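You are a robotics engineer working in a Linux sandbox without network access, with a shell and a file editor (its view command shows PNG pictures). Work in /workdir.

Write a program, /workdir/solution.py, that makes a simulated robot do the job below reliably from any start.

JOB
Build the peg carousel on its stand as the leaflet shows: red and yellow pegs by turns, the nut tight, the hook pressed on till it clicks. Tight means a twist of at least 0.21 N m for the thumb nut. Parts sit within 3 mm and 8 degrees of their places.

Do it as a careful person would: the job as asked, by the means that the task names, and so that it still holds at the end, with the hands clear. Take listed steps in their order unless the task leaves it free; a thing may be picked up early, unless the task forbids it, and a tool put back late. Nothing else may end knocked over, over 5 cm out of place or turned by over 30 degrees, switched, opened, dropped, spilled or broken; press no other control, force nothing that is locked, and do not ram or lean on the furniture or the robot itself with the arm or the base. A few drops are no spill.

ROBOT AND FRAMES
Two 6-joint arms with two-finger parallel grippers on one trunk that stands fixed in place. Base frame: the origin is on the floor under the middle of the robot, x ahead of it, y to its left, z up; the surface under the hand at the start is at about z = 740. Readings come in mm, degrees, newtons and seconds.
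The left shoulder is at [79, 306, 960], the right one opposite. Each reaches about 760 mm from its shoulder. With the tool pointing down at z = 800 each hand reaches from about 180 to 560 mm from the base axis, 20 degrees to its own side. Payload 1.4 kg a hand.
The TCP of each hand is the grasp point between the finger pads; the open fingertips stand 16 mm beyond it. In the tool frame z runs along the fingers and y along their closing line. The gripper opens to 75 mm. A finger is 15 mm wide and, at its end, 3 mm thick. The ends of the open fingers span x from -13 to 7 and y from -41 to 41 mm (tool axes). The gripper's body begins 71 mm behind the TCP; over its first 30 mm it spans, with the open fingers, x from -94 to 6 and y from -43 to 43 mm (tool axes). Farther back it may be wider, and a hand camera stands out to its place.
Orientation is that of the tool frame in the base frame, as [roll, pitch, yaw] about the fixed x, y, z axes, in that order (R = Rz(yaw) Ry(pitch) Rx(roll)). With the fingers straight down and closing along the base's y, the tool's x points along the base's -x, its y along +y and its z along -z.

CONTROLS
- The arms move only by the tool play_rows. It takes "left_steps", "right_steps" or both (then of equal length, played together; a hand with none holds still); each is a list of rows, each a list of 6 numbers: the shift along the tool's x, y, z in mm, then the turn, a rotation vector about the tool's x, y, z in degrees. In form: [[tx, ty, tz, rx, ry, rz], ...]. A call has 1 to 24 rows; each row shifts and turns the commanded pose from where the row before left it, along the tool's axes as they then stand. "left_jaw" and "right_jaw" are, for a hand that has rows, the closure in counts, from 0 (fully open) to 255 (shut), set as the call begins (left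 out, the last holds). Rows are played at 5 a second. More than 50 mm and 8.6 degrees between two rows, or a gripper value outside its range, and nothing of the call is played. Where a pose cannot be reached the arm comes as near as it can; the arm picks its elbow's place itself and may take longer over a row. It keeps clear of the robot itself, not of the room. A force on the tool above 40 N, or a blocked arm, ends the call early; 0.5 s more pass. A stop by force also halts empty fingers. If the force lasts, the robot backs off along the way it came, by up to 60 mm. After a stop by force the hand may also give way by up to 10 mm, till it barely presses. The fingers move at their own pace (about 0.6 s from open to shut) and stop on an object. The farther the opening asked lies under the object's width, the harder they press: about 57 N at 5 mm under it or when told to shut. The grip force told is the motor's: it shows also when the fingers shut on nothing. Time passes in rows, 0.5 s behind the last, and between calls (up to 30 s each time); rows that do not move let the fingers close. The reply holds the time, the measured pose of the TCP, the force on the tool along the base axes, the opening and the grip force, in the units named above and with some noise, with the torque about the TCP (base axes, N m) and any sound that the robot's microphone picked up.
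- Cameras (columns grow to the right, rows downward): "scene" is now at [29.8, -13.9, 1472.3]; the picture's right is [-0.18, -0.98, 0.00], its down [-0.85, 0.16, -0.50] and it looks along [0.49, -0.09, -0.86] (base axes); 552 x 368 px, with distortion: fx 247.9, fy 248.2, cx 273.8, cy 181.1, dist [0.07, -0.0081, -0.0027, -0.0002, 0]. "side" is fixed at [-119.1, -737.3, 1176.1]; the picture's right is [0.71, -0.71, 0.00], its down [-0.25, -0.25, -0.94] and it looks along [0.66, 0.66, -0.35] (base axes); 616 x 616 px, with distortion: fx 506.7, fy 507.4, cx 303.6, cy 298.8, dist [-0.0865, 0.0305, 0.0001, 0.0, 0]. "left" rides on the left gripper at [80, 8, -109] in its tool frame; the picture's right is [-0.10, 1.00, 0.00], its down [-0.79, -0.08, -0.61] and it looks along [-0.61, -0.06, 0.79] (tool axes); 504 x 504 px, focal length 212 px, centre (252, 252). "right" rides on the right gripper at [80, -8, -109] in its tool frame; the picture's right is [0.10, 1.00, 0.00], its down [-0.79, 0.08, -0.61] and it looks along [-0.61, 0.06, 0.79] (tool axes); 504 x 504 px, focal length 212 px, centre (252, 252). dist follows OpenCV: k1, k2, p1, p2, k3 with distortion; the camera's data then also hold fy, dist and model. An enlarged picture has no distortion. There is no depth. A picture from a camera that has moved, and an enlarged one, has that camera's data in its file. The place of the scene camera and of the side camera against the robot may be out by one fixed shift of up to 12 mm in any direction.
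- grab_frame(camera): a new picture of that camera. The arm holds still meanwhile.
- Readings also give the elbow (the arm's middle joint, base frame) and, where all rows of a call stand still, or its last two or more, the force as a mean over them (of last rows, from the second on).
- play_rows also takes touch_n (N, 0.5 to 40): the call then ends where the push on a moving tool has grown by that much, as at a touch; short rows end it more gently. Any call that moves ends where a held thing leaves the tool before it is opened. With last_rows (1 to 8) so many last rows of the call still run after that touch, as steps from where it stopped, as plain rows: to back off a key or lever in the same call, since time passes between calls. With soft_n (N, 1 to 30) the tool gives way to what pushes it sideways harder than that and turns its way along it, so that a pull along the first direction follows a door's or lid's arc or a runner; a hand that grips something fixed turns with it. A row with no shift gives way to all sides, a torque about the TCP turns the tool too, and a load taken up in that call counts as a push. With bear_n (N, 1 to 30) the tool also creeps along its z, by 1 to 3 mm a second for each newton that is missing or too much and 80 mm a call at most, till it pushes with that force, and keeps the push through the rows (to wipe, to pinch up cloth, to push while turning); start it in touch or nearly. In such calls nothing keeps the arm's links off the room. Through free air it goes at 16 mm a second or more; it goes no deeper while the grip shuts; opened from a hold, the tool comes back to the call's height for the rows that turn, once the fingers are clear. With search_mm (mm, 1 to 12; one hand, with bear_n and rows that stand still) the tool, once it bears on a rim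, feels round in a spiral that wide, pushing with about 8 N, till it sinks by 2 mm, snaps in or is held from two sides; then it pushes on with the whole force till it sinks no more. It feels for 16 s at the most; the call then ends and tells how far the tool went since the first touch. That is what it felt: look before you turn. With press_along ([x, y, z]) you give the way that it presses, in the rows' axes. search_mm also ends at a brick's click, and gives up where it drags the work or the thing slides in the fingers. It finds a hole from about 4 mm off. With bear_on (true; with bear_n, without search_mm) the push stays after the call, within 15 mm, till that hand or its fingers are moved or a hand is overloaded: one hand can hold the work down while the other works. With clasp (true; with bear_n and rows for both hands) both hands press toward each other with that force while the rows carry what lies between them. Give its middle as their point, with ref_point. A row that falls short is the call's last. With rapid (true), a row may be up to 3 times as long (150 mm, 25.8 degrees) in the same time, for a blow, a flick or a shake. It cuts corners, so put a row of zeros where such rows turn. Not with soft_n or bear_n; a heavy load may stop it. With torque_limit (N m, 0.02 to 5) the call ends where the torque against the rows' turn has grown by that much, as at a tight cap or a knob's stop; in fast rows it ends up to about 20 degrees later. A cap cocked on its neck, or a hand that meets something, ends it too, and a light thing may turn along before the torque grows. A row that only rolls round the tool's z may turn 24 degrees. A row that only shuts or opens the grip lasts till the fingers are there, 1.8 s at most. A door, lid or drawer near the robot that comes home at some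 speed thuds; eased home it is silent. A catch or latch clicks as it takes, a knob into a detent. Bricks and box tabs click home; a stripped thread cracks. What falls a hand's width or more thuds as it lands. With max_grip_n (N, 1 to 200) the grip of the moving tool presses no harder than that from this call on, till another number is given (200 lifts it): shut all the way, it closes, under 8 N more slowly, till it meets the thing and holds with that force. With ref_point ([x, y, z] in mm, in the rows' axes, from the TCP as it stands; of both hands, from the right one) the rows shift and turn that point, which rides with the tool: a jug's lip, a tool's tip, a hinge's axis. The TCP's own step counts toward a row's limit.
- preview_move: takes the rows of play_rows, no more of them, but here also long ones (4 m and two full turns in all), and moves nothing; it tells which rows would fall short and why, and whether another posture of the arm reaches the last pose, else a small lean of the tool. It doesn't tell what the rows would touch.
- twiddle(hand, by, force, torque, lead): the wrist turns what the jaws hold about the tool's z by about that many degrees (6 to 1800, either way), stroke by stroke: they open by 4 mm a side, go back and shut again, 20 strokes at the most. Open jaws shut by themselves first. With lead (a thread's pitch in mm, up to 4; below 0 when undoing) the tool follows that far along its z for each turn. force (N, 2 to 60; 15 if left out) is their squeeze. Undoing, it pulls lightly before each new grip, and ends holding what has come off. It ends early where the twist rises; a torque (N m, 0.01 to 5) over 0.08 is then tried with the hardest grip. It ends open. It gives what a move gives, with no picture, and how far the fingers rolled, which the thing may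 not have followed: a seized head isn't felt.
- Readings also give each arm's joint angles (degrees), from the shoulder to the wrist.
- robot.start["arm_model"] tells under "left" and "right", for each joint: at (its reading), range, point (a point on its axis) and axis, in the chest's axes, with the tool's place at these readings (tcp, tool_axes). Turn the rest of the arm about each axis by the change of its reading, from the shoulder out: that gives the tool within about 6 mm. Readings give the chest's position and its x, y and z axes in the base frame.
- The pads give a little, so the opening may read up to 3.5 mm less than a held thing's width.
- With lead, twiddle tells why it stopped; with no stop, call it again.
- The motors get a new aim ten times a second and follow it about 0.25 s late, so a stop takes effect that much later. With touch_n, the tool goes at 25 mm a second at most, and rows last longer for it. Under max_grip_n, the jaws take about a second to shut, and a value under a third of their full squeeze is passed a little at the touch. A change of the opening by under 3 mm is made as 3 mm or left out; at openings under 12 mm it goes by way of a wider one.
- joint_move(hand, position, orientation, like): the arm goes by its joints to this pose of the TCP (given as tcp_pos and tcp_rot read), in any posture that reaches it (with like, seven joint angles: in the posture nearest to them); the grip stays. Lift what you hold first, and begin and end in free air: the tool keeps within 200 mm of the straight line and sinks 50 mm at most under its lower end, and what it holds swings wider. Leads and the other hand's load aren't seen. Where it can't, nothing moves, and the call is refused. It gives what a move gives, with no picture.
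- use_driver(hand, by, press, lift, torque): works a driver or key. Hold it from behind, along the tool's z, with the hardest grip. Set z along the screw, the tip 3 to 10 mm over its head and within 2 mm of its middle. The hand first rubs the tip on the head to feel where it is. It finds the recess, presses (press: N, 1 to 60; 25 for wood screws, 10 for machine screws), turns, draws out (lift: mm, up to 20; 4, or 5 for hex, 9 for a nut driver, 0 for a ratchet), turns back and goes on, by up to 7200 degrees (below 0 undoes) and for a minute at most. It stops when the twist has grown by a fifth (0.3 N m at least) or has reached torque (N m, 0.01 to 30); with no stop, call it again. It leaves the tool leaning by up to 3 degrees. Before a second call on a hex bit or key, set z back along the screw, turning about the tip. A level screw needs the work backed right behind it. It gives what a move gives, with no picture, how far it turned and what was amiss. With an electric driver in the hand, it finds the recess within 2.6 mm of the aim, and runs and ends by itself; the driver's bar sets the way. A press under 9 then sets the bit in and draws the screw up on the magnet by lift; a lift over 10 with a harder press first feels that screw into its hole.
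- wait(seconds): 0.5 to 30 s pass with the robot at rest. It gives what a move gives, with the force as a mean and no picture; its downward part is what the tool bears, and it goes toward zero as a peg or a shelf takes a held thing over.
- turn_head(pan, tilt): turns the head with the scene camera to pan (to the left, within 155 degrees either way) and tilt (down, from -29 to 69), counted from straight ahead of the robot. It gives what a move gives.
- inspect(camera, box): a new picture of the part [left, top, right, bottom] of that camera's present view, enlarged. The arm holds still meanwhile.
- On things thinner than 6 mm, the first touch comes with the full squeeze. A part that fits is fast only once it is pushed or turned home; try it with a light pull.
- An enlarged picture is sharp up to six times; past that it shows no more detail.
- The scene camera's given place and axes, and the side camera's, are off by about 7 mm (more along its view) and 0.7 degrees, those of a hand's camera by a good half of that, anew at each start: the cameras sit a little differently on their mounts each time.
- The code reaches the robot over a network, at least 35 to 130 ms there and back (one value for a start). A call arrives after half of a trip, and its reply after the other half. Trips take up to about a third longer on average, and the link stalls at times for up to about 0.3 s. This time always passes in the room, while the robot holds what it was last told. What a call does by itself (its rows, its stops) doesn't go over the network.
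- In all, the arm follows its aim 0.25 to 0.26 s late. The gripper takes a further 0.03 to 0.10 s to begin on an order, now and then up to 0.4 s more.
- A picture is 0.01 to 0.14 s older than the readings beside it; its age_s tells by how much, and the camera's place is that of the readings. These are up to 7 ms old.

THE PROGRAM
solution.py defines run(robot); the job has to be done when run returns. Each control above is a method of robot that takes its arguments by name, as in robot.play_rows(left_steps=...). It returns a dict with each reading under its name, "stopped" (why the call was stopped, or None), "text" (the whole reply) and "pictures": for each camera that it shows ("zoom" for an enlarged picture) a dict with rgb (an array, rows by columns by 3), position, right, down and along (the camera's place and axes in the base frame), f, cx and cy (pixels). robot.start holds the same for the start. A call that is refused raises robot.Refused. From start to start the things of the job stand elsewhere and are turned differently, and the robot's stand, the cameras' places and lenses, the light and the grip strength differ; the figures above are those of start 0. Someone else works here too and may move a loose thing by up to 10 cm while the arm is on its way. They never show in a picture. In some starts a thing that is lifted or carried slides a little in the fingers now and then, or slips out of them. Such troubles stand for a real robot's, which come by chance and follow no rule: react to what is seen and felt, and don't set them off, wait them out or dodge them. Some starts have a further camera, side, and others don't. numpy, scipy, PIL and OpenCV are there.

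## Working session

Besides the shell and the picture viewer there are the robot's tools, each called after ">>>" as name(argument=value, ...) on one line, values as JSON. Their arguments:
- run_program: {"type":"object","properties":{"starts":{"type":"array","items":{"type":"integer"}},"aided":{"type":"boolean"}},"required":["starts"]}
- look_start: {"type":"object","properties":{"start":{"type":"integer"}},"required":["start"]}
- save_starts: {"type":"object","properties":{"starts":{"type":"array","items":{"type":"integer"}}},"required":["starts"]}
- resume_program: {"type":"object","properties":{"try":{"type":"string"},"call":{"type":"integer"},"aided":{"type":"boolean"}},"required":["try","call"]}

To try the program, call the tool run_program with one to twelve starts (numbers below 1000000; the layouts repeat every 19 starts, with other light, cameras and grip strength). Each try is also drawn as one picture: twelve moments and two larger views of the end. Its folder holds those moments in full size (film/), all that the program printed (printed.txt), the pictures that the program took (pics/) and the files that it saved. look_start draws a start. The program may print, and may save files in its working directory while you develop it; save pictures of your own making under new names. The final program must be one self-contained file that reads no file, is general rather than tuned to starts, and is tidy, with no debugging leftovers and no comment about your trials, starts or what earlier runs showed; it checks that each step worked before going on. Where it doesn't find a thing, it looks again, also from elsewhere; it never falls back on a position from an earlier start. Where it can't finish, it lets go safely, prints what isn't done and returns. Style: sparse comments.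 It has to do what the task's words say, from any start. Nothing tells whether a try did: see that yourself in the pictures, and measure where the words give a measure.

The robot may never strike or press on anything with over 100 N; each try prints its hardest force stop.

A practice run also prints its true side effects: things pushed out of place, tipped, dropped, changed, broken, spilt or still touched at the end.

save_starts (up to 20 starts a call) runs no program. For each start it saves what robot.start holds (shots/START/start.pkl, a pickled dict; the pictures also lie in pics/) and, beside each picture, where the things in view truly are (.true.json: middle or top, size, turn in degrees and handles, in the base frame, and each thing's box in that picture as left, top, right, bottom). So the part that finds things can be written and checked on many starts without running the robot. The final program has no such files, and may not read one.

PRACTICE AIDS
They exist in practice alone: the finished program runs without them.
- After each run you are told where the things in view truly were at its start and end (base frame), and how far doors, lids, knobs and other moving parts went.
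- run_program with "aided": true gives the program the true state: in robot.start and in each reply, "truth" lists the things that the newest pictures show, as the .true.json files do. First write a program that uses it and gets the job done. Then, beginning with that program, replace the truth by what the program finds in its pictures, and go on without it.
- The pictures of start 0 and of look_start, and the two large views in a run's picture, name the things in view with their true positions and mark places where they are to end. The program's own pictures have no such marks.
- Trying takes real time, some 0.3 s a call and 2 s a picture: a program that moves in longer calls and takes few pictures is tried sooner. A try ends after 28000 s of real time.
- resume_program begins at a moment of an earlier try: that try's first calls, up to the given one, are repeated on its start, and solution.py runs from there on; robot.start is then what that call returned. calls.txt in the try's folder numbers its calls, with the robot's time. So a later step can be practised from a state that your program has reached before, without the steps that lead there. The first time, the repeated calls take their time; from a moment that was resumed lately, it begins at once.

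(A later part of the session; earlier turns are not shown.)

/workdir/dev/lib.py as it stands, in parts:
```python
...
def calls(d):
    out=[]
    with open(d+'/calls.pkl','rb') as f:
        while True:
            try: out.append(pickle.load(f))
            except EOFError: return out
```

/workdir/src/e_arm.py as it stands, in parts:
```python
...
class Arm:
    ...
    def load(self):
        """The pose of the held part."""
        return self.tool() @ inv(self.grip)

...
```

```bash
cd /workdir; cat src/c_model.py src/f_find.py; cat dev/xp.py
```

```text
# ---------------------------------------------------------------- the kit (mm)
# Kit frame: on the mat's top under the stud, x toward the leaflet, z up.

TABLE_Z, MAT_X, MAT_Y = -9.0, (-185.9, 141.8), (-387.5, 387.5)
HUB_TOP, STUD_TOP, SOCKET_RADIUS = 61.5, 111.5, 29.0
RACK_X, RACK_Y, RACK_TOP = (-55.0, -125.0), (-355.0, -185.0), 55.7
SPOKES = [30 + 60 * k for k in range(6)]
HEX = 1 / np.cos(np.pi / 6)


def make_stand():
    wood = [lathe([(49.5 * HEX, 36), (49.5 * HEX, 45.5)], 6), lathe([(25, 0), (25, 36)]),
            lathe([(3.55, 0), (3.55, 7.1)], 12, at=(20, -200))]
    for a in SPOKES:
        wood += [lathe([(7, 0), (7, 61)], 20, at=(rot(EZ, a) @ EX * 92)[:2]),
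                 block((44.4, 49.5), (-17, 17), (45.5, 53.5)) @ rot(EZ, a).T]
    wood += [block((-154.5, 115), (y - 4, y + 4), (0, 12.9)) for y in (240.1, 295.1)]
    for x in RACK_X:
        wood += [block((x + s * 6.7, x + s * 11), RACK_Y, (47.3, RACK_TOP)) for s in (-1, 1)]
        wood += [block((x - 10.6, x + 10.6), (y, y + s * 8), (0, 47.3)) for y, s in zip(RACK_Y, (1, -1))]
    return Shape([Solid(p, WOOD) for p in wood], [(rectangle(MAT_X, MAT_Y, 0), MAT)], step=2, halo=0)


def make_hub():
    sockets = [(rectangle((20.8, 37.2), (-4.2, 4.2), HUB_TOP) @ rot(EZ, a).T, PLAIN) for a in SPOKES]
    stud = lathe([(4.9, HUB_TOP), (4.9, STUD_TOP - 1.3), (3.9, STUD_TOP)])
    return Shape([Solid(lathe([(43 * HEX, 45.5), (43 * HEX, HUB_TOP)], 6), TEAL), Solid(stud, WHITE, crease=60)],
                 sockets, step=1, halo=0)


def make_arm():
    """x runs from the tab's middle to the eye, z = 0 is the bar's underside."""
    tab = np.r_[block((-7.7, 7.7), (-3.9, 3.9), (-9.6, 0)), rectangle((-6.9, 6.9), (-3.1, 3.1), -10.4)]
    return Shape([Solid(rounded_block((-10, 82.6), (-6, 6), (0, 11.6), 0.8), WHITE, crease=50),
                  Solid(tab, WHITE, crease=50), Solid(block((104.8, 109), (-6, 6), (0, 8)), WHITE),
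                  *(Solid(block((80, 109), (s * 6, s * 10.8), (0, 8)), WHITE) for s in (-1, 1))], step=1)


def make_peg(colour):
    """z = 0 is the head's underside; the legs are wide along x."""
    legs = np.concatenate([rectangle((-a, a), (-b, b), z) for a, b, z in
                           ((8.5, 5, 0), (8.5, 5, -20), (7.5, 5, -40.5), (3.6, 3.6, -50.2))])
    return Shape([Solid(rounded_block((-8.5, 8.5), (-10.5, 10.5), (0, 14), 1.7), colour, crease=50),
                  Solid(legs, colour)], step=1)


def make_cover():
    return Shape([Solid(lathe([(46, 0), (46, 3.2)], 48), TEAL), Solid(lathe([(15, 3.2), (15, 15.3)], 32), TEAL)],
                 [(circle(5.4, 15.3), PLAIN)], step=1)


def make_nut():
    return Shape([Solid(lathe([(14.5, 0), (14.5, 10.7)], 48), BLACK)], [(circle(6.14, 10.7), PLAIN)], step=0.7)


def make_hook():
    a = np.radians(np.linspace(-50, 200, 11))
    path = np.r_[[[0, 22.5], [0, 29.3]], np.c_[19.8 * np.cos(a), 55.1 + 19.8 * np.sin(a)]]
    return Shape([Solid(lathe([(10, 0), (10, 17.5), (5, 22.5)]), TEAL)] + wire(path, 3.65, TEAL),
                 [(circle(5.4, 0)[::-1], PLAIN)], step=1)


STAND, HUB = make_stand(), make_hub()
SHAPES = {'arm': make_arm(), 'red': make_peg(RED), 'yellow': make_peg(YELLOW), 'cover': make_cover(),
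          'nut': make_nut(), 'hook': make_hook()}


# ---------------------------------------------------------------- the gripper (tool frame)

def make_finger(side):
    """One finger with its pad at y = 0."""
    rows = [(TIP, 7, -5, 0, 2.8), (-11, 6.7, -28, 0.4, 7.8), (-41, 6.5, -64, 5, 20.5)]
    rings = [rectangle((a, b), (side * c, side * d), z) for z, a, b, c, d in rows]
    rings.append(block((6.5, -94), (side * 5, side * 25), (-49, -62)))
    return Shape([Solid(np.r_[a, b], DARK, drawn=n < 2) for n, (a, b) in enumerate(zip(rings, rings[1:]))], halo=1.5)


TIP = 15.6
FINGERS = {side: make_finger(side) for side in (-1, 1)}
PALM = Shape([Solid(block((-90, 7), (-43, 43), (-86, -59)), DARK),
              Solid(lathe([(32, -215), (32, -86)], 12, at=(-44, 0)), DARK)], halo=1.5)
CAMERA = Shape([Solid(block((-13, 13), (-21, 21), (-28, 0)) @ rot(EY, -37.6).T + [80, 0, -109], DARK),
                Solid(np.r_[block((-20, -10), (-14, 14), (-135, -105)), block((85, 95), (-14, 14), (-140, -118))], DARK)], halo=3)


def gripper_bodies(T, width):
    return [(PALM, T)] + [(FINGERS[s], T @ pose(None, [0, s * width / 2, 0])) for s in (-1, 1)]


# ---------------------------------------------------------------- finding things in pictures

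ORIGIN, STILL = np.zeros(3), np.eye(4)
WORK_X, WORK_Y = (-215.0, 300.0), (-530.0, 530.0)
COLOURS = {'arm': WHITE, 'red': RED, 'yellow': YELLOW, 'cover': TEAL, 'nut': BLACK, 'hook': TEAL}
COUNTS = {'cover': 1, 'hook': 1, 'red': 3, 'yellow': 3, 'nut': 1, 'arm': 6}


def resting(kind, R):
    """The pose in which a part turned by R has its middle over the origin and touches z = 0."""
    shape = SHAPES[kind]
    return pose(R, [*-(R @ shape.centre)[:2], -(shape.corners @ R[2]).min()])


def rest_poses(kind):
    """The ways in which a part lies on a flat top, each with the turn after which it looks the same."""
    upright, upturned = np.eye(3), rot(EX, 180)
    peg = [(upright, 180), (rot(EY, 96), 360), (rot(EX, 97), 360), (upturned, 180)]
    arm = [(rot(EY, slope) @ rot(EX, roll), 360) for roll, slope in ((0, 5.3), (90, -2.9), (-90, -2.9), (180, 0))]
    ways = {'arm': arm,
            'red': peg, 'yellow': peg, 'cover': [(upright, 1), (upturned, 1)], 'nut': [(upright, 1), (rot(EX, 90), 180)],
            'hook': [(upright, 360), (rot(EY, 96), 360), (rot(EY, -96), 360)]}[kind]
    return [(resting(kind, R), period) for R, period in ways]


RESTS = {kind: rest_poses(kind) for kind in SHAPES}


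def white_balance(view):
    mat = view.mat_colours()
    if len(mat) > 12:
        grey = np.median(mat, 0)
        view.balance(grey.mean() / grey)
    return view.gains


def blobs(mask, least):
    count, labels, stats, _ = cv2.connectedComponentsWithStats(mask.astype(np.uint8))
    return [(labels == n, stats[n]) for n in np.argsort(-stats[:, 4]) if n and stats[n, 4] >= least]


def disc(radius):
    return cv2.getStructuringElement(cv2.MORPH_ELLIPSE, (2 * int(radius) + 1,) * 2)


def find_kit(picture, top):
    """The kit's pose in the base frame from a wide picture, or None. top is the likely height of the mat."""
    camera = camera_pose(picture)
    view = View(picture, camera)
    grey = view.image[(view.image.min(2) > 60) & (view.image.max(2) < 240)].mean(0)
    view.balance((grey.mean() / grey) ** 0.6)
    places = []
    teal = cv2.morphologyEx(cv2.morphologyEx(view.share(TEAL), cv2.MORPH_CLOSE, disc(2)), cv2.MORPH_OPEN, disc(view.f / 55))
    for mask, _ in blobs(teal > 0.4, 60):
        P = view.on_plane(np.argwhere(mask)[:, ::-1], top + HUB_TOP - 4)
        if np.hypot(*P.mean(0)[:2]) < 1000:
            places.append((np.abs(P.std(0)[:2] - 23).sum(), P.mean(0)))
    for yaw in sorted(range(-176, 180, 8), key=abs):
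        for _, place in sorted(places, key=lambda p: p[0])[:4]:
            view = View(picture, inv(pose(rot(EZ, yaw), [*place[:2], top])) @ camera)
            white_balance(view)
            centre = inv(view.T)[:3, 3]
            _, support, count = fit_camera(view, [(STAND, STILL), (HUB, STILL)], [], centre,
                                           [(view.T, spread(8, [0.7, 0.7, 6]))], [8, 5, 3, 2])
            if support > 0.5 and count > 150:
                kit = camera @ inv(view.T)
                return pose(rot(EZ, np.degrees(np.arctan2(kit[1, 0], kit[0, 0]))), kit[:3, 3])


def mosaic(wide, tiles, f=1000.0):
    """Enlarged pictures joined into one, with the exposure of the wide picture."""
    spans = [(np.array([[0, 0], t['rgb'].shape[1::-1]]) - [t['cx'], t['cy']]) / t['f'] * f for t in tiles]
    low = np.min(spans, (0, 1))
    size = tuple(int(v) for v in np.max(spans, (0, 1)) - low)

    def laid(picture, image):
        s = f / picture['f']
        shift = (0.5 - np.array([picture['cx'], picture['cy']])) * s - low - 0.5
        return cv2.warpAffine(image, np.c_[np.eye(2) * s, shift], size).astype(np.float32)

    rough = laid(wide, wide['rgb'])
    total, weight = rough * 1e-4, np.full(rough.shape[:2], 1e-4, np.float32)
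    for tile in tiles:
        rows, columns = (np.minimum(np.arange(n), np.arange(n)[::-1]) for n in tile['rgb'].shape[:2])
        share = laid(tile, ramp(np.minimum.outer(rows, columns), 1, 26).astype(np.float32))
        image = laid(tile, tile['rgb'])
        a, b = rough[::3, ::3][share[::3, ::3] > 0.5], image[::3, ::3][share[::3, ::3] > 0.5]
        plain = (b.max(1) < 235) & (a.min(1) > 30)
        total += image * np.median(a[plain] / np.maximum(b[plain], 1), 0) * share[..., None]
        weight += share
    return dict(wide, rgb=total / weight[..., None], f=f, cx=-low[0], cy=-low[1])


def outline_on_table(view, mask):
    return view.on_plane(cv2.convexHull(cv2.findNonZero(mask.astype(np.uint8)))[:, 0], TABLE_Z)


def area_mask(view, x, y, z):
    return silhouette(view, Shape([Solid(block(x, y, z), PLAIN)], step=100), STILL) > 0


def find_clutter(view):
    """The leaflet and other large things on the table as rough solids, and the pixels that they cover."""
    px = view.f / np.linalg.norm(view.T[:3, 3])
    table = area_mask(view, (WORK_X[0] + 15, 450), (-590, 590), (TABLE_Z, TABLE_Z + 1))
    table &= ~area_mask(view, MAT_X, MAT_Y, (TABLE_Z, 0))
    plain = np.median(view.image[table], 0)
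    tint = np.linalg.norm(unit(view.image) - unit(plain), axis=2)
    card = cv2.morphologyEx(((view.share(WHITE) > 0.5) & table).astype(np.uint8), cv2.MORPH_CLOSE, disc(3 * px))
    for contour in cv2.findContours(card, cv2.RETR_EXTERNAL, cv2.CHAIN_APPROX_SIMPLE)[0]:
        cv2.drawContours(card, [contour], -1, 1, -1)
    solids, covered = [], np.zeros_like(card)

    def cover(mask):
        cv2.fillConvexPoly(covered, cv2.convexHull(cv2.findNonZero(mask.astype(np.uint8))), 1)

    for mask, _ in blobs(cv2.morphologyEx(card, cv2.MORPH_OPEN, np.ones((int(28 * px),) * 2, np.uint8)), 5000 * px * px):
        P = outline_on_table(view, mask)
        sides = np.roll(P, -1, 0) - P
        n = np.argmax(np.linalg.norm(sides, axis=1) * ((P + sides / 2)[:, 0] < P[:, 0].mean()))
        along = unit(sides[n])
        back = np.cross(along, EZ) * np.sign(along[1])
        reach = (P[np.abs((P - P[n]) @ back) < 25] - P[n]) @ along
        solids.append(Solid([P[n] + along * a + back * b + EZ * z for a in (reach.min() - 4, reach.max() + 4)
                             for b, z in ((-5, 0), (150, 0), (150, 270), (55, 270))], PLAIN))
        cover(mask)
    other = ((tint > 0.13) & (view.share(TEAL) < 0.1) & table & (covered == 0)).astype(np.uint8)
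    other = cv2.morphologyEx(cv2.morphologyEx(other, cv2.MORPH_CLOSE, disc(3 * px)), cv2.MORPH_OPEN, disc(16 * px))
    for mask, _ in blobs(other, 3000 * px * px):
        P = outline_on_table(view, mask)
        solids.append(Solid(np.r_[P, P.mean(0) + 0.85 * (P - P.mean(0)) + 110 * EZ], PLAIN))
        cover(mask)
    return solids, cv2.dilate(covered, disc(3 * px)) > 0


class Part:
    """A part: its pose (None while it is held), other poses that it may have, and its place on the carousel."""

    def __init__(self, kind, T):
        self.kind, self.shape, self.T, self.lay = kind, SHAPES[kind], T, T
        self.place, self.fast, self.moves, self.passed = None, False, 0, False
        self.rivals, self.spots = [], np.zeros((0, 4, 4))

    @property
    def body(self):
        return self.shape, self.T

    @property
    def centre(self):
        return apply(self.T, self.shape.centre)


def evidence(view, colour, ignored):
    """Per pixel: 1 for this colour, -1 for background, near 0 for what may hide a part."""
    share = view.share(colour)
    hiding = np.max([view.share(c) for c in (WOOD, TEAL, RED, YELLOW, WHITE) if c != colour], 0)
    return np.where(ignored, -0.15, share - (1 - share) * (1 - 0.85 * hiding)).astype(np.float32)


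def window(view, centre, radius):
    """Corner and size of the part of the view that shows a ball, and the pixels to a millimetre there."""
    C = apply(inv(view.T), centre)
    px = view.f / max(C[2], 30)
    half = radius * px * np.linalg.norm(C) / max(C[2], 30)
    low = np.clip(view.project(C) - half, 0, [view.w - 2, view.h - 2]).astype(int)
    high = np.clip(view.project(C) + half, low + 2, [view.w, view.h]).astype(int)
    return low, high - low, px


def covered(view, weight, shape, T):
    """The evidence under a part's outline in square millimetres, and its mean."""
    low, size, px = window(view, apply(T, shape.centre), shape.radius + 2)
    mask = silhouette(view, shape, T, low, tuple(size[::-1])) > 0
    values = weight[low[1]:low[1] + size[1], low[0]:low[0] + size[0]][mask]
    return values.sum() / px ** 2, values.mean() if len(values) else -1.0


def guesses(view, kind, weight, pixel, level=0.0, slopes=(-11, 0, 9)):
    """Poses that rest at a level near a pixel and whose outlines cover the most evidence, the best first."""
    shape, spot, found = SHAPES[kind], view.on_plane(pixel, level + 10), []
    low, size, px = window(view, spot, 2 * shape.radius + 15)
    scale = min(1.0, 0.6 / px)
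    patch = cv2.resize(weight[low[1]:low[1] + size[1], low[0]:low[0] + size[0]], None, fx=scale, fy=scale,
                       interpolation=cv2.INTER_AREA)
    rests = RESTS[kind]
    if kind == 'arm':
        rests = [(resting(kind, rot(EY, slope) @ T[:3, :3]), period) for T, period in rests for slope in slopes]
    for way, (rest, period) in enumerate(rests):
        height = apply(rest, shape.centre)[2] + level
        middle = view.on_plane(pixel, height)
        for yaw in range(0, period, 5 if kind == 'arm' else 10):
            T = pose(rot(EZ, yaw), [*middle[:2], level]) @ rest
            mask = silhouette(view, shape, T, low, patch.shape, scale)
            x, y, w, h = cv2.boundingRect(mask)
            if w:
                _, best, _, at = cv2.minMaxLoc(cv2.matchTemplate(patch, mask[y:y + h, x:x + w].astype(np.float32), cv2.TM_CCORR))
                moved = view.on_plane(view.pixel(middle) + (np.array(at) - [x, y]) / scale, height)
                found.append((best, way, yaw, shifted(T, moved - middle)))
    found.sort(key=lambda f: -f[0])
    kept = []
    for f in found:
        if f[0] > 0.6 * found[0][0] and all(f[1] != g[1] or abs(wrap(f[2] - g[2])) > 20 for g in kept):
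            kept.append(f)
    return [f[3] for f in kept[:10]]


def floor_height(P):
    on_mat = (P[..., 0] > MAT_X[0]) & (P[..., 0] < MAT_X[1]) & (np.abs(P[..., 1]) < MAT_Y[1])
    return np.where(on_mat, 0.0, TABLE_Z)


def to_rest(shape, T, ray, supports):
    """Slide a part along the line of sight until it lies on something. Returns the pose and whether it does."""
    steps = np.arange(-24, 25, 0.5)
    P = apply(T, shape.P[::3]) + steps[:, None, None] * ray
    room = (P[..., 2] - floor_height(P)).min(1)
    for other, X in supports:
        if np.linalg.norm(apply(X, other.centre) - apply(T, shape.centre)) < other.radius + shape.radius + 24:
            Q = apply(inv(X), P)
            for s in other.solids:
                near = ((Q > s.low - 1) & (Q < s.high + 1)).all(-1)
                depth = np.full(near.shape, 9.0)
                depth[near] = s.depth(Q[near]) + 7 * other.halo
                room = np.minimum(room, depth.min(1))
    n = np.flatnonzero(room >= min(room.max() - 0.2, -0.4))[-1]
    return shifted(T, steps[n] * ray), n < len(steps) - 1


def nearest_twin(kind, T, like):
    """Of the poses that look the same as T, the one nearest to another."""
    twins = {'arm': [0], 'hook': [0], 'red': [0, 180], 'yellow': [0, 180]}.get(kind, np.arange(360))
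    twins = T @ pose(rot(EZ, np.array(twins, float)))
    return twins[np.einsum('nij,ij->n', twins[:, :3, :3], like[:3, :3]).argmax()]


def judged(view, kind, weight, start, others, likely=1.0, settle=True):
    """Fit a lying part from a starting pose. Returns its worth, the mean evidence, the edge support and the pose."""
    shape = SHAPES[kind]
    reaches = np.clip(np.array([5, 3, 2]) * window(view, apply(start, shape.centre), 1)[2], 2.5, 24)
    T = fit_body([view], shape, start, [(start, spread([8, 8, 1], [3, 3, 10]))], reaches[:2], others)[0]
    if settle:
        T, borne = to_rest(shape, T, unit(apply(T, shape.centre) - view.T[:3, 3]), others)
        likely *= (0.8 if T[2, 2] < -0.5 else 1.0) * (1.0 if borne else 0.5)
    T, _, support = fit_body([view], shape, T, [(T, spread([8, 8, 2.5], 6))], reaches[1:], others)
    area, mean = covered(view, weight, shape, T)
    return max(area, 0) * (0.5 + support[:2].sum()) * likely, mean, support[0], T


def find_parts(view, kind, count, known, ignored, hints=()):
    """Up to count more parts of a kind, besides the known bodies, outside the ignored pixels."""
    shape, colour, found = SHAPES[kind], COLOURS[kind], []
    px = view.f / np.linalg.norm(view.T[:3, 3])
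    ignored = ignored.copy()

    def explain(other, T):
        ignored[cv2.dilate(silhouette(view, other, T), disc(1.5 * px + 0.5)) > 0] = True

    for other, T in known:
        if (other.colour == colour).any():
            explain(other, T)
    tried = np.zeros_like(ignored)
    for _ in range(count + 6):
        weight = evidence(view, colour, ignored)
        solid = cv2.morphologyEx(((weight > 0.7) & ~tried).astype(np.uint8), cv2.MORPH_OPEN, disc(1.5 * px))
        spots = blobs(solid, 25 * px * px)
        if not spots or len(found) >= count:
            break
        mask, others = spots[0][0], list(known) + [p.body for p in found]
        pixel = np.argwhere(mask).mean(0)[::-1]
        starts = guesses(view, kind, weight, pixel)
        if np.hypot(*view.on_plane(pixel, HUB_TOP + 15)[:2]) < 150:
            starts += guesses(view, kind, weight, pixel, HUB_TOP + 6)[:5]
        fits = [judged(view, kind, weight, T, others) for T in starts]
        fits += [judged(view, kind, weight, T, others, 1.05, False) for T in hints
                 if np.linalg.norm(view.pixel(apply(T, shape.centre)) - pixel) < shape.radius * px]
        if kind == 'arm' and max((f[2] for f in fits), default=0) < 0.7:
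            fits += [judged(view, kind, weight, T, others, 0.9) for T in guesses(view, kind, weight, pixel, 0, (-45, -28, 24, 42))]
        fits.sort(key=lambda f: -f[0])
        if fits and fits[0][1] > 0.25 and fits[0][2] > (0.65 if kind == 'nut' else 0.5):
            part = Part(kind, fits[0][3])
            part.seen = fits[0][1:3]  #DBG
            for worth, _, _, T in fits:
                if worth > 0.78 * fits[0][0] and all(np.dot(gap(nearest_twin(kind, T, X), X), [1, 0.4]) > 7 for X in [part.T] + part.rivals):
                    part.rivals.append(T)
            found.append(part)
            explain(*part.body)
        else:
            tried |= mask
    return found


import pickle, traceback
np.set_printoptions(precision=2, suppress=True, linewidth=200)
_T0, LIMIT = time.time(), 9999
_LOG = {'f': None, 'n': 0, 'rig': None}


def note(*a, view=None, bodies=(), views=()):
    if _LOG['f'] is None:
        _LOG['f'] = open('out.txt', 'w')
    tag = ''
    for view in [view] * (view is not None) + list(views):
        _LOG['n'] += 1
        tag += ' [v%03d]' % _LOG['n']
        im = np.clip(view.rgb, 0, 255).astype(np.uint8)[..., ::-1].copy()
        names = {id(s): k for k, s in dict(SHAPES, STAND=STAND, HUB=HUB, PALM=PALM, F1=FINGERS[1], F0=FINGERS[-1], CAMERA=CAMERA).items()}
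        pickle.dump(dict(jpg=cv2.imencode('.jpg', im, [1, 96])[1], f=view.f, c=view.c, T=view.T, gains=view.gains,
                         blind=[(names[id(s)], T) for s, T in view.blind], others=[(names[id(s)], T) for s, T in view.others],
                         world=[(names[id(s)], T) for s, T in _LOG['w'].world.bodies()] if _LOG['w'].world else [], bodies=[(names[id(s)], T) for s, T in bodies]),
                    open('v%03d.pkl' % _LOG['n'], 'wb'))
    rig = _LOG['rig']
    print('%d %.0fs' % (rig.count, getattr(rig, 'last', {}).get('time_s', 0)) if rig else '', *a, tag, file=_LOG['f'], flush=True)


_call = Rig.call


def _counted(self, name, **k):
    _LOG['rig'] = self
    self.count = getattr(self, 'count', 0) + 1
    t0 = time.time()
    r = _call(self, name, **k)
    if 'c' not in _LOG:
        _LOG['c'] = open('calls.pkl', 'wb')
    pickle.dump(dict(n=self.count, name=name, k=k, t0=t0, t1=time.time(), aim={h: a.aim for h, a in self.arms.items()},
                     r={a: b for a, b in r.items() if a != 'pictures'}), _LOG['c'])
    _LOG['c'].flush()
    if 'left_tcp_pos' in r:
        self.last = r
    odd = [l for l in r.get('text', '').split('\n') if any(x in l.lower() for x in ('sound', 'click', 'thud', 'short', 'crack', 'hear'))]
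    if r.get('stopped') or odd:
        note('!!', name, r.get('stopped'), odd)
    return r


Rig.call = _counted


def save_state(w):
    st = dict(kit=w.rig.kit, frame=w.frame, scene=(w.scene.T, w.scene.gains), hub=w.world.hub, clutter=[s.points for s in w.world.clutter[:-1]],
              parts=[dict((k, v) for k, v in p.__dict__.items() if k != 'shape') for p in w.world.parts], count=w.rig.count, failed=w.planner.failed,
              reply={k: v for k, v in w.rig.last.items() if k != 'pictures'},
              extra={k: v for k, v in w.__dict__.items() if isinstance(v, (int, float, bool, str, set))},
              arms={h: dict(cal=a.cal.__dict__, held=w.world.parts.index(a.held) if a.held else None,
                            rest={k: v for k, v in a.__dict__.items() if k not in ('cal', 'held', 'rig')}) for h, a in w.arms.items()})
    pickle.dump(st, open('state%04d.pkl' % w.rig.count, 'wb'))
    note('STATE', w.rig.count, 'real %.0f' % (time.time() - _T0))
    if time.time() - _T0 > LIMIT:
        raise TimeoutError


def load_state(cls, robot, st):
    class Fake:
        start = dict(st['reply'], pictures={h: dict(right=EX, down=EY, along=EZ, position=ORIGIN, f=1, cx=1, cy=1, rgb=np.zeros((2, 2, 3))) for h in HANDS + ('scene',)})
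    w = cls(Fake)
    w.rig.robot, w.rig.kit, w.frame, w.rig.count, w.rig.last = robot, st['kit'], st['frame'], st['count'], st['reply']
    w.__dict__.update(st['extra'])
    w.scene = type('S', (), dict(T=st['scene'][0], gains=st['scene'][1]))
    w.world = World(st['kit'], [Solid(p, PLAIN) for p in st['clutter']])
    w.world.hub = st['hub']
    w.planner = Planner(w.arms, w.world)
    w.planner.failed = st['failed']
    _LOG['w'] = w
    for d in st['parts']:
        p = Part(d['kind'], STILL)
        p.__dict__.update(d)
        w.world.parts.append(p)
    for h, d in st['arms'].items():
        a = w.arms[h]
        a.__dict__.update(d['rest'])
        a.cal.__dict__.update(d['cal'])
        a.held = None if d['held'] is None else w.world.parts[d['held']]
    _LOG['rig'] = w.rig
    return w
```

```bash
cd /workdir; cat dev/lib.py dev/sub.py dev/v2.py dev/t4.py; sed -n 1,125p src/b_solid.py | grep -n "def \|class " ; ls runs | tail -20 | tr '\n' ' '
```

```text
import glob,pickle,sys,json,os
for _f in sorted(glob.glob('/workdir/src/[a-y]_*.py')): exec(compile(open(_f).read(),_f,'exec'))
sys.path.insert(0,'/workdir/dev')
from mont import mont
np.set_printoptions(precision=2,suppress=True,linewidth=170)
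I4=np.eye(4)
def draw(v,items,up=1,col=(255,0,255),others=()):
    im=cv2.resize(v.rgb[...,::-1].copy(),None,fx=up,fy=up,interpolation=cv2.INTER_CUBIC)
    for sh,T in items:
        k,_=visible_edges(v,sh,T,list(others)+[b for b in getattr(v,'world',()) if not (b[0] is sh and np.abs(b[1]-T).max()<12)],900)
        for p in v.pixel(apply(T,sh.P[k])): cv2.circle(im,tuple(np.int32(np.round(((p+.5)*up-.5)*16))),10,col,-1,cv2.LINE_AA,4)
    return im
def pics(run):
    L=pickle.load(open(f'/workdir/runs/{run}/log.pkl','rb'));out=[];last=L[0][2]
    for n,(name,k,r) in enumerate(L):
        if 'left_tcp_pos' in r: last=r
        if name in('inspect','grab_frame'): out.append((n,name,k['camera'],list(r['pictures'].values())[0],last))
    return out,L[0][2]
def load(s):
    o=pickle.load(open(sorted(glob.glob(f'/workdir/runs/01[12]_start{s}/out.pkl'))[-1],'rb'));K=find_kit(o['all'],749)
    m=mosaic(o['all'],[t for b,t in o['tiles']]);v=View(m,inv(K)@camera_pose(m));g=white_balance(v)
    H,sup,c=fit_camera(v,[(STAND,I4),(HUB,I4)],[],inv(v.T)[:3,3],[(v.T,spread(8,1))],[10,6,3,2,2])
    return o,K,v,sup
HUBS={0:(560,-100),1:(510,-100),8:(510,-100),2:(560,0),9:(560,0),12:(560,0),16:(560,0),3:(510,0),4:(510,50),6:(510,50),7:(510,50),11:(510,50),5:(460,200),10:(510,-50),18:(510,-50),13:(510,100),14:(560,-50),15:(510,150),17:(410,250)}
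NAMES={'carousel arm':'arm','hub cover':'cover','red hanging peg':'red','yellow hanging peg':'yellow','thumb nut':'nut','swivel hook':'hook'}
def survey(s):
    o,K,v,sup=load(s);sol,cov=find_clutter(v)
    ign=cov|~area_mask(v,WORK_X,WORK_Y,(TABLE_Z,40))
    known=[(STAND,I4),(HUB,I4)];parts=[]
    for kind in ('cover','hook','red','yellow','nut','arm'):
        f=find_parts(v,kind,COUNTS[kind],known,ign);parts+=f;known+=[p.body for p in f]
    return o,K,v,sol,parts
def nominal_mount(hand):
    s = 1 if hand == 'left' else -1
    along = unit([-80, -8 * s, 103.6]);right = unit(np.cross(EZ, along)) * -1
    return pose(np.c_[right, np.cross(along, right), along], [80, 8 * s, -109])
def note(*a,**k): pass
SH=dict(SHAPES,STAND=STAND,HUB=HUB,PALM=PALM,F1=FINGERS[1],F0=FINGERS[-1],CAMERA=CAMERA)
def rundir(s,n=None): return sorted(glob.glob(f'/workdir/runs/{"%03d"%n if n else "*"}_start{s}'))[-1]
def getview(d,n):
    o=pickle.load(open(f'{d}/v{n:03d}.pkl','rb'));rgb=cv2.imdecode(o['jpg'],1)[...,::-1].copy()
    v=View(dict(rgb=rgb,f=o['f'],cx=o['c'][0]+.5,cy=o['c'][1]+.5),o['T'],o['gains'],[(SH[k],T) for k,T in o['blind']],[(SH[k],T) for k,T in o.get('others',())]);v.world=[(SH[k],T) for k,T in o.get('world',())]
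    return v,[(SH[k],T) for k,T in o['bodies']]
def calls(d):
    out=[]
    with open(d+'/calls.pkl','rb') as f:
        while True:
            try: out.append(pickle.load(f))
            except EOFError: return out
def sub(p,a,b,n=1):
    p='/workdir/'+p;s=open(p).read(); assert s.count(a)>=1,(p,a); open(p,'w').write(s.replace(a,b) if n==0 else s.replace(a,b,n))
# v2.py cols size START[:RUN]/n ...
exec(open('/workdir/dev/lib.py').read().replace("'/workdir/src/[a-y]_*.py'","'/workdir/src/[a-f]_*.py'"))
ims=[]
for a in sys.argv[3:]:
    s,n=a.split('/');s=s.split(':');n=int(n);v,b=getview(rundir(s[0],int(s[1]) if len(s)>1 else None),abs(n));ims.append(draw(v,b if n>0 else [],2 if v.w<600 and int(sys.argv[2])>600 else 1))
mont(ims,int(sys.argv[1]),'/workdir/pics/m.png',int(sys.argv[2]),sys.argv[3:])
exec(open('/workdir/dev/lib.py').read())
_n=note
exec(open('/workdir/dev/xp.py').read().replace("Rig.call = _counted",""))
def note(*a,**k): print(*a)
def loaded(d,n):
    return load_state(Builder,None,pickle.load(open(f'{d}/state{n:04d}.pkl','rb')))
if __name__=='__main__':
  w=loaded(rundir(1,24),int(sys.argv[1]))
  part=[p for p in w.world.parts if p.place][-1]
  for arm in w.arms.values():
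    points=apply(part.T,SKINS[part.shape][::20])
    rays = POSTS @ arm.mount[:3, :3] @ GAZE
    n = np.repeat(np.flatnonzero((rays[:, 2] < -0.22) & (rays[:, 2] > -0.75)), 3)
    rays, distance = rays[n], np.resize([280.0, 360, 450], len(n))
    eyes = points.mean(0) - rays * distance[:, None]
    q, margin = arm.joints(pose(POSTS[n], eyes - POSTS[n] @ arm.mount[:3, 3]))
    links = link_points(arm.hand, q)[:, 2:]
    a=margin>6;b=a&((links[..., 0] > 230) | (np.abs(links[..., 1]) > 280)).all(1)
    print(arm.hand,arm.q,len(n),a.sum(),b.sum())
    Q=q[b];T=arm.tool(Q);other=w.other(arm)
    cloud=np.r_[w.world.cloud(),gripper_cloud(other.tool(),other.width)]
    apart = np.linalg.norm(link_points(arm.hand, Q)[:, :, None] - link_points(other.hand, other.q), axis=-1).min((1, 2))
    for name,r in dict(g=gripper_room(T, arm.width, cloud), f=floor_room(T, arm.width), w=w.world.wrist_room(arm.hand, Q), a=(apart - 120) / 2).items(): print('  ',name,(r>19).sum(),np.percentile(r,[10,50,90]) if len(r) else '')
8:class Solid:
11:    def __init__(self, points, colour, crease=35.0, drawn=True):
26:    def depth(self, P):
30:    def hides(self, P, eye, grow=0.0, skip=0.6):
50:class Shape:
53:    def __init__(self, solids, outlines=(), step=1.5, halo=0.3):
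86:    def hides(self, P, eye, grow=None):
93:def block(x, y, z):
97:def circle(radius, z, sides=24, phase=0.0, at=(0, 0)):
102:def lathe(profile, sides=24, phase=0.0, at=(0, 0)):
107:def rectangle(x, y, z):
111:def rounded_block(x, y, z, r):
118:def wire(path, radius, colour):
022_start5 022_start9 023_start2 024_start0 024_start1 024_start6 025_start1 026_start0 026_start1 026_start11 026_start15 026_start17 026_start2 026_start3 026_start4 026_start5 026_start6 026_start7 026_start9 027_start1 
```

```bash
cd /workdir; grep -h -A60 " stroke " runs/026_start1/out.txt | grep -v "look\|STATE" | cut -c1-200 | head -50
```

```text
472 738s stroke right [ -4.4    0.    19.25   0.   160.     0.  ] 105.0 -60.0 
472 738s travel left 34 -16.4 [ 95. -10. 105.  80.   0.   0.] 
475 749s travel right 17 -80.0 [ 21.  58.  37.  85. -20. -82.] 
478 753s refit nut [  0.69   0.34 174.  ] [-0.45  0.56 -0.73 -0.01  0.05 -0.  ]  [v152]
481 755s refit nut [  0.96   0.23 174.  ] [-0.26  0.45  0.08 -0.59 -0.11  0.03]  [v154]
483 758s regrip gap 8.57 False [ 0.2  -0.41 -0.24 -0.03  0.01  0.15] [ 0.62 -0.24  2.42  0.01 -0.08  0.08] 27.6 13.1 
484 763s turned 165.0 [-0.05 -0.81  1.37 -0.23 -0.03  0.06] [-8.4 -6.   1.2] [ 0.13 -0.01  0.04] 27.6 
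488 769s refit nut [  0.92   0.24 174.  ] [ 0.34  0.5  -1.11 -0.51 -0.29  0.01]  [v156]
490 772s regrip gap 7.46 False [ 0.19  0.06  0.14 -0.15  0.1  -0.01] [ 0.43  0.15  1.66 -0.12  0.03 -0.02] 28.3 14.1 
491 776s turned 165.0 [-0.48 -1.64  0.72 -0.21  0.23  0.24] [-5.4 -4.4  1.3] [ 0.14 -0.1   0.1 ] 28.2 
495 783s refit nut [  0.9    0.19 174.  ] [-0.18  0.31 -0.72 -0.02  0.07 -0.02]  [v158]
498 786s regrip gap 6.73 False [-1.11  0.31  0.05  0.03  0.1  -0.1 ] [-0.71  1.01  0.67  0.27 -0.05 -0.16] 27.6 12.5 
499 791s turned 165.0 [ 0.42 -2.33  0.15 -0.39  0.1  -0.08] [6.4 1.8 3.6] [ 0.06 -0.04  0.07] 27.6 
503 798s refit nut [  0.89   0.19 174.  ] [-0.27 -0.09 -0.46 -0.    0.14  0.02]  [v160]
512 806s regrip gap 6.27 False [ 0.62  0.08 -0.   -0.1   0.06 -0.07] [ 1.28  0.25  3.64 -0.06 -0.11 -0.08] 28.6 5.5 
513 811s turned 165.0 [ 0.46 -1.63  1.81 -0.09 -0.15  0.38] [-9.3 -7.4  1.3] [ 0.11 -0.01  0.07] 28.2 
517 817s refit nut [  0.86   0.23 174.  ] [ 0.35  0.19 -0.6   0.11  0.05  0.  ]  [v162]
523 823s regrip gap 5.67 False [-0.47 -0.12  0.57  0.04 -0.13 -0.08] [-0.7  -0.21 -0.96 -0.   -0.02 -0.13] 27.7 13.4 
524 828s turned 165.0 [-0.59 -2.29 -1.94 -0.13  0.01  0.32] [-2.2 -1.5  0.4] [ 0.08 -0.12  0.07] 27.7 
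528 833s refit nut [  0.75   0.22 174.  ] [-0.49 -0.07 -1.19 -0.04  0.27  0.  ]  [v164]
530 836s regrip gap 4.48 False [ 0.5  -0.04 -0.13  0.06  0.08  0.17] [ 0.27 -0.13 -2.93  0.04  0.13  0.13] 28.4 14.8 
531 841s turned 165.0 [ 0.34 -1.27 -3.4  -0.06 -0.1   0.22] [2.7 0.4 1.1] [0.04 0.04 0.06] 28.2 
535 847s refit nut [  0.82   0.27 165.  ] [ 0.27  0.1  -0.48  0.2   0.11 -0.01]  [v166]
539 851s regrip gap 4.00 False [ 0.31  0.47  0.31  0.09 -0.03  0.14] [ 0.65  0.61  2.01  0.15 -0.17  0.07] 27.6 12.4 
540 856s turned 165.0 [ 0.6  -2.35  0.79 -0.42 -0.11  0.16] [-10.2  -5.6   0.3] [ 0.13 -0.02  0.08] 27.6 
544 862s refit nut [  0.78   0.27 161.  ] [ 0.11  0.08 -0.54  0.23  0.2  -0.02]  [v168]
548 866s regrip gap 3.46 False [ 0.26  0.1   0.56 -0.06  0.11 -0.03] [ 0.62  0.26  2.58 -0.03  0.03 -0.07] 28.2 14.1 
549 871s turned 165.0 [ 0.25 -2.8   0.53 -0.31 -0.35  0.4 ] [-10.   -6.    1.4] [0.05 0.   0.  ] 28.2 
553 876s refit nut [  0.74   0.25 160.  ] [ 0.25 -0.03 -0.39  0.3   0.05 -0.  ]  [v170]
556 880s regrip gap 3.07 False [ 0.73  0.28  0.36 -0.05 -0.26  0.12] [ 0.3   0.27 -0.02 -0.07 -0.08  0.02] 27.8 12.8 
557 884s turned 165.0 [ 0.4  -2.92 -0.94 -0.38 -0.29  0.2 ] [-6.6 -4.9  1. ] [0.13 0.04 0.08] 27.7 
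561 891s refit nut [  0.73   0.28 156.  ] [-0.24 -0.28 -1.13  0.16  0.15  0.01]  [v172]
564 894s regrip gap 1.94 False [ 0.43  0.01  0.35 -0.03  0.08 -0.01] [ 0.67  0.1  -1.44 -0.01  0.01 -0.02] 28.5 9.4 
565 899s turned 165.0 [ 0.35 -1.8  -3.04 -0.21  0.33  0.17] [-8.2 -6.3 -0.2] [ 0.12 -0.1   0.03] 28.4 
569 905s refit nut [  0.72   0.33 156.  ] [ 0.17 -0.03 -0.26  0.22  0.1  -0.  ]  [v174]
571 908s regrip gap 1.68 False [-0.26 -0.09  0.17 -0.09  0.16  0.35] [ 0.4  -0.17 -0.85 -0.11 -0.07  0.3 ] 27.9 13.7 
572 912s turned 165.0 [-0.09 -1.86 -1.68 -0.27 -0.02  0.19] [-6.4 -4.6  1.5] [0.05 0.11 0.06] 27.9 
576 918s refit nut [  0.71   0.33 156.  ] [ 0.16  0.16 -0.56  0.18  0.02 -0.  ]  [v176]
583 924s regrip gap 1.12 False [ 0.57  0.16 -0.25  0.17 -0.25 -0.11] [ 0.14  0.09 -0.57  0.13 -0.07 -0.19] 28.1 14.4 
584 929s turned 165.0 [ 0.43 -2.69 -1.68 -0.26  0.12  0.3 ] [ 1.6 -1.   2. ] [0.02 0.03 0.04] 28.1 
588 936s refit nut [  0.69   0.32 156.  ] [-0.27 -0.19 -1.17  0.21  0.15  0.  ]  [v178]
594 941s regrip gap -0.05 True [0.52 0.96 0.64 0.02 0.09 0.14] [ 0.63  1.    0.62  0.06 -0.02  0.14] 27.9 25.6 
595 941s twist 101.5 -0.03 [ 0.44  0.89  0.81  0.14 -0.08  0.2 ] 27.5 
596 942s twist 98.0 -0.01 [0.67 0.78 0.65 0.11 0.03 0.28] 27.5 
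597 943s twist 94.5 -0.04 [ 0.66  0.66  0.94  0.12 -0.22  0.43] 27.5 
598 944s twist 84.5 0.02 [ 1.06  0.37  0.61  0.14 -0.3   0.18] 27.5 
599 945s twist 74.5 -0.02 [ 1.56  0.5   0.43 -0.03 -0.11  0.29] 27.5 
```

```bash
cd /workdir; for s in 1 2 5 15; do echo == $s; grep -h " twist \|regrip.*True\|TROUBLE\|!!" runs/026_start$s/out.txt | awk '{ if ($3=="twist") printf "%s:%s ", $4,$5; else print "\n" substr($0,1,140)}' | cut -c1-600 | tail -14; done; ls runs/026_start1 | grep -v "^v\|^state"; sed -n 1,92p src/b_solid.py | sed -n 26,48p; sed -n 84,91p src/b_solid.py
```

```text
== 1

594 941s regrip gap -0.05 True [0.52 0.96 0.64 0.02 0.09 0.14] [ 0.63  1.    0.62  0.06 -0.02  0.14] 27.9 25.6 
101.5:-0.03 98.0:-0.01 94.5:-0.04 84.5:0.02 74.5:-0.02 64.5:0.05 54.5:0.03 44.5:-0.01 34.5:0.05 24.5:-0.02 14.5:-0.01 4.5:0.07 -5.5:0.03 -15.5:-0.01 -25.5:0.00 -35.5:0.00 -45.5:-0.03 -55.5:-0.02 -60.0:0.02 
618 966s regrip gap -0.59 True [-0.2   0.25  0.67 -0.02 -0.07 -0.08] [ 0.75  0.8   1.61  0.14 -0.33 -0.14] 27.8 36.3 
101.5:0.00 98.0:-0.01 94.5:-0.01 84.5:0.12 81.0:0.01 77.5:0.09 67.5:0.22 64.0:0.21 60.5:0.16 57.0:0.19 53.5:0.31 50.0:0.33 46.5:0.35 
692 1063s !! play_rows None ['heard: snap'] 
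== 2

39 86s TROUBLE a arm is not where it was 

664 1029s regrip gap 0.62 True [-0.41  0.69 -0.1   0.17  0.21  0.06] [ 0.46 -0.1  -0.14 -0.07 -0.03  0.1 ] 27.5 35.5 
21.5:0.04 18.0:0.07 14.5:0.07 4.5:0.17 1.0:0.12 -2.5:0.07 -6.0:0.16 -9.5:0.32 -13.0:0.34 -16.5:0.26 
693 1068s TROUBLE the fingers do not get round a hook 

759 1164s !! play_rows None ['heard: snap'] 
== 5

259 465s !! play_rows None ['right hand out of reach, approached as far as the arm can: row 15 (row 15: the arm would meet the other arm; sh

261 467s TROUBLE the right hand stopped short: out of reach 

511 876s regrip gap 0.36 True [ 0.15 -0.4   0.49  0.12  0.06  0.13] [ 0.3  -0.32  0.54  0.16  0.04  0.12] 27.6 36.8 
96.5:-0.03 93.0:-0.03 89.5:-0.03 79.5:-0.03 69.5:0.03 59.5:0.01 49.5:0.07 39.5:0.00 29.5:-0.01 19.5:0.02 9.5:0.01 -0.5:0.03 -10.5:0.06 -20.5:0.15 -24.0:0.28 -27.5:0.35 -31.0:0.37 
543 914s TROUBLE the fingers missed a part 

609 1008s !! play_rows None ['heard: snap'] 
== 15

218 395s !! play_rows None ['right hand out of reach, approached as far as the arm can: row 20 (row 20: the arm would meet the other arm; sh

220 397s TROUBLE the right hand stopped short: out of reach 

605 1046s regrip gap 0.47 True [-0.63  0.39 -0.62 -0.03  0.29  0.  ] [ 0.53  0.52 -0.53  0.02 -0.04  0.22] 27.9 34.2 
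86.5:0.01 83.0:-0.01 79.5:0.02 69.5:0.02 59.5:-0.01 49.5:0.01 39.5:0.02 29.5:0.01 19.5:0.05 9.5:-0.01 -0.5:0.00 -10.5:0.01 -20.5:0.04 -30.5:0.02 -40.5:0.03 -50.5:0.05 -60.5:0.01 -70.5:0.07 -80.5:0.00 -90.5:0.05 -100.5:-0.04 -110.5:0.04 -120.5:0.12 -124.0:0.17 -127.5:0.18 -131.0:0.10 -134.5:0.24 
640 1084s regrip gap -0.54 True [-0.65 -0.22 -0.64  0.    0.19  0.05] [ 0.22 -0.62 -0.59 -0.1   0.    0.05] 27.5 44.7 
86.5:0.14 83.0:0.19 79.5:0.20 76.0:0.14 72.5:0.22 69.0:0.37 65.5:0.25 62.0:0.30 
701 1178s !! play_rows stopped in row 3 (right hand): the arm was blocked; the commanded pose is now the measured one ['heard: snap'] 

917 1534s TROUBLE a hand does not see what the other offers 

957 1608s TROUBLE a hand does not see what the other offers 
calls.pkl
calls.txt
film
film.png
out.txt
pics
printed.txt
solution.py
    def depth(self, P):
        """Distance outside the piece (a lower bound); below 0 inside."""
        return (P @ self.planes[:, :3].T + self.planes[:, 3]).max(-1)

    def hides(self, P, eye, grow=0.0, skip=0.6):
        """Whether the piece lies between each point and the eye."""
        ray = eye - P
        length = np.linalg.norm(ray, axis=1)
        ray = ray / length[:, None]
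        to_centre = self.centre - P
        t = np.clip((to_centre * ray).sum(1), 0, length)
        near = np.flatnonzero(np.linalg.norm(to_centre - ray * t[:, None], axis=1) < self.radius + 2 * max(grow, 0))
        hidden = np.zeros(len(P), bool)
        if len(near):
            out = P[near] @ self.planes[:, :3].T + self.planes[:, 3] - grow
            rate = ray[near] @ self.planes[:, :3].T
            rate[np.abs(rate) < 1e-9] = 1e-9
            hit = -out / rate
            enter = np.where(rate < 0, hit, skip).max(1)
            leave = np.where(rate > 0, hit, length[near, None]).min(1)
            hidden[near] = leave > np.maximum(enter, skip)
        return hidden

        self.radius = np.linalg.norm(self.corners - self.centre, axis=1).max()

    def hides(self, P, eye, grow=None):
        hidden = np.zeros(len(P), bool)
        for s in self.solids:
            hidden |= s.hides(P, eye, self.halo if grow is None else grow)
        return hidden
```

```bash
cd /workdir; export OMP_NUM_THREADS=1; cat > /tmp/a.py <<'E'
import pickle
out=[]
with open('/workdir/runs/026_start1/calls.pkl','rb') as f:
    while True:
        try: out.append(pickle.load(f))
        except EOFError: break
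for c in out[::-1]:
    t=c['r'].get('truth')
    if t and len(t)>15:
        print(c['n'])
        for x in (t if isinstance(t,list) else t.items()): print(str(x)[:260])
        break
E
python3 /tmp/a.py; cat runs/026_start1/printed.txt | tail -8 | cut -c1-400
```

```text
1087
{'name': 'carousel arm', 'centre': [577.0, -141.0, 811.0], 'size': [119.0, 22.0, 22.0], 'yaw': -31.0, 'tilt': 0, 'foot_top_z': [800.0, 822.0]}
{'name': 'carousel arm', 'centre': [442.0, -139.0, 811.0], 'size': [119.0, 22.0, 22.0], 'yaw': -150.0, 'tilt': 0, 'foot_top_z': [800.0, 822.0]}
{'name': 'carousel arm', 'centre': [578.0, -61.0, 811.0], 'size': [119.0, 22.0, 22.0], 'yaw': 30.0, 'tilt': 0, 'foot_top_z': [800.0, 822.0]}
{'name': 'carousel arm', 'centre': [510.0, -21.0, 811.0], 'size': [119.0, 22.0, 22.0], 'yaw': 91.0, 'tilt': 0, 'foot_top_z': [800.0, 822.0]}
{'name': 'carousel arm', 'centre': [509.0, -179.0, 811.0], 'size': [119.0, 22.0, 22.0], 'yaw': -90.0, 'tilt': 0, 'foot_top_z': [800.0, 822.0]}
{'name': 'carousel arm', 'centre': [442.0, -61.0, 811.0], 'size': [119.0, 22.0, 22.0], 'yaw': 151.0, 'tilt': 0, 'foot_top_z': [800.0, 822.0]}
{'name': 'hub cover', 'centre': [510.0, -101.0, 830.0], 'size': [92.0, 92.0, 16.0], 'yaw': 9.0, 'tilt': 0, 'foot_top_z': [822.0, 838.0]}
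{'name': 'red hanging peg', 'centre': [617.0, -39.0, 800.0], 'size': [17.0, 21.0, 64.0], 'yaw': 30.0, 'tilt': 0, 'foot_top_z': [768.0, 832.0]}
{'name': 'red hanging peg', 'centre': [509.0, -223.0, 800.0], 'size': [17.0, 21.0, 64.0], 'yaw': 90.0, 'tilt': 0, 'foot_top_z': [768.0, 832.0]}
{'name': 'red hanging peg', 'centre': [403.0, -39.0, 800.0], 'size': [17.0, 21.0, 64.0], 'yaw': -29.0, 'tilt': 0, 'foot_top_z': [768.0, 832.0]}
{'name': 'yellow hanging peg', 'centre': [402.0, -161.0, 800.0], 'size': [17.0, 21.0, 64.0], 'yaw': 29.0, 'tilt': 0, 'foot_top_z': [768.0, 832.0]}
{'name': 'yellow hanging peg', 'centre': [509.0, 23.0, 800.0], 'size': [17.0, 21.0, 64.0], 'yaw': -89.0, 'tilt': 0, 'foot_top_z': [768.0, 832.0]}
{'name': 'yellow hanging peg', 'centre': [615.0, -164.0, 800.0], 'size': [17.0, 21.0, 64.0], 'yaw': 148.0, 'tilt': 0, 'foot_top_z': [768.0, 832.0]}
{'name': 'thumb nut', 'centre': [510.0, -100.0, 843.0], 'size': [29.0, 29.0, 11.0], 'yaw': -116.0, 'tilt': 0, 'foot_top_z': [838.0, 849.0]}
{'name': 'swivel hook', 'centre': [510.0, -100.0, 891.0], 'size': [49.0, 20.0, 80.0], 'yaw': 130.0, 'tilt': 0, 'foot_top_z': [851.0, 931.0]}
{'name': 'carousel hub', 'centre': [510.0, -100.0, 828.0], 'size': [86.0, 99.0, 66.0], 'yaw': -91.0, 'tilt': 0, 'foot_top_z': [795.0, 861.0]}
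UNDONE []
```

```bash
cd /workdir; export OMP_NUM_THREADS=1; cat dev/e_ik.py | head -50; grep -h "body" runs/026_start3/out.txt | head -3 | cut -c1-400; grep -l "robot's body" runs/*/out.txt; grep -n "relax" runs/026_start3/out.txt | awk '{print $1}' | cut -d: -f2 | tr '\n' ' '; grep -c joint_move runs/026_start3/calls.txt; grep -i "refus" runs/026_start3/calls.txt | head -3 | cut -c1-300; grep -h " sits " runs/026_start*/out.txt | awk '{print $6}' | sort -n | tr '\n' ' ' | cut -c1-900
```

```text
def run(robot):
    rig = Rig(robot); _LOG['rig'] = rig
    class W: world = None
    _LOG['w'] = W
    arm = rig.arms['left']
    def go(aim, tag, n=1):
        arm.play([aim] * n)
        m = ik('left', read_pose(rig.reply, 'left'))[0]
        note(tag, 'aim', aim[1:4], 'lag', (aim - m)[1:4], 'err', offset_from(fk('left', m), fk('left', aim), ORIGIN)[[0, 2, 4]], arm.force)
    for q2 in (32, 44):
        base = np.array([0, 60, q2, 45, 0, 0.0])
        arm.play(np.linspace(arm.q, base, 14)[1:])
        go(base, 'zero'); go(base, 'zero'); go(base, 'zero4', 4)
        for k in range(3):
            go(base + [0, 0, 0, 0, 0, 0.5 * (k + 1)], 'roll')
        for d in (1, 2, 3, 2, 1, 0, -1, -2, -3, -2, -1, 0):
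            go(base + d * np.array([0, -0.5, 1, -0.5, 0, 0]), 'sing')
        for d in (1, 2, 1, 0, -1, -2, -1, 0):
            go(base + d * np.array([0, 1, 0, 0, 0, 0]), 'q1  ')
        for d in (1, 2, 1, 0, -1, -2, -1, 0):
            go(base + d * np.array([0, 0, 0, 1, 0, 0]), 'q3  ')
1086 1680s !! play_rows None ["left hand out of reach, approached as far as the arm can: row 2 (row 2: the arm would meet the robot's body; short by 4.0 mm and 0.0 degrees)"] 
1089 1682s !! play_rows None ["left hand out of reach, approached as far as the arm can: row 1 (row 1: the arm would meet the robot's body; short by 7.0 mm and 0.0 degrees)"] 
1092 1685s !! play_rows None ["left hand out of reach, approached as far as the arm can: row 1 (row 1: the arm would meet the robot's body; short by 7.0 mm and 0.0 degrees)"] 
runs/022_start1/out.txt
runs/026_start3/out.txt
287 596 726 1086 1089 1092 1095 1098 1101 1104 1107 1110 1113 1116 1119 1122 16
[ [ [ [ [ [ [-0.01 [-0.11 [-0.58 [-0.63 [-0.93 [-0.94 [-1.19 0.34 0.41 0.53 0.61 0.61 0.62 0.63 0.64 0.64 0.66 0.66 0.67 0.69 0.70 0.71 0.71 0.72 0.72 0.72 0.73 0.73 0.74 0.75 0.75 0.76 0.76 0.76 0.77 0.77 0.77 0.77 0.77 0.78 0.78 0.78 0.78 0.78 0.79 0.79 0.79 0.79 0.79 0.80 0.80 0.80 0.80 0.80 0.80 0.80 0.80 0.81 0.81 0.81 0.81 0.81 0.81 0.81 0.82 0.83 0.83 0.83 0.83 0.83 0.83 0.83 0.83 0.84 0.84 0.84 0.84 0.84 0.84 0.84 0.84 0.84 0.84 0.84 0.84 0.85 0.85 0.85 0.85 0.86 0.86 0.86 0.86 0.86 0.86 0.86 0.87 0.87 0.87 0.87 0.87 0.87 0.88 0.88 0.88 0.88 0.89 0.89 0.89 0.91 0.91 0.91 0.91 0.92 0.92 0.92 0.92 0.92 0.93 0.93 0.93 0.93 0.93 0.93 0.94 0.94 0.94 0.96 0.96 0.96 0.97 0.97 0.98 0.98 0.98 0.99 0.99 
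```

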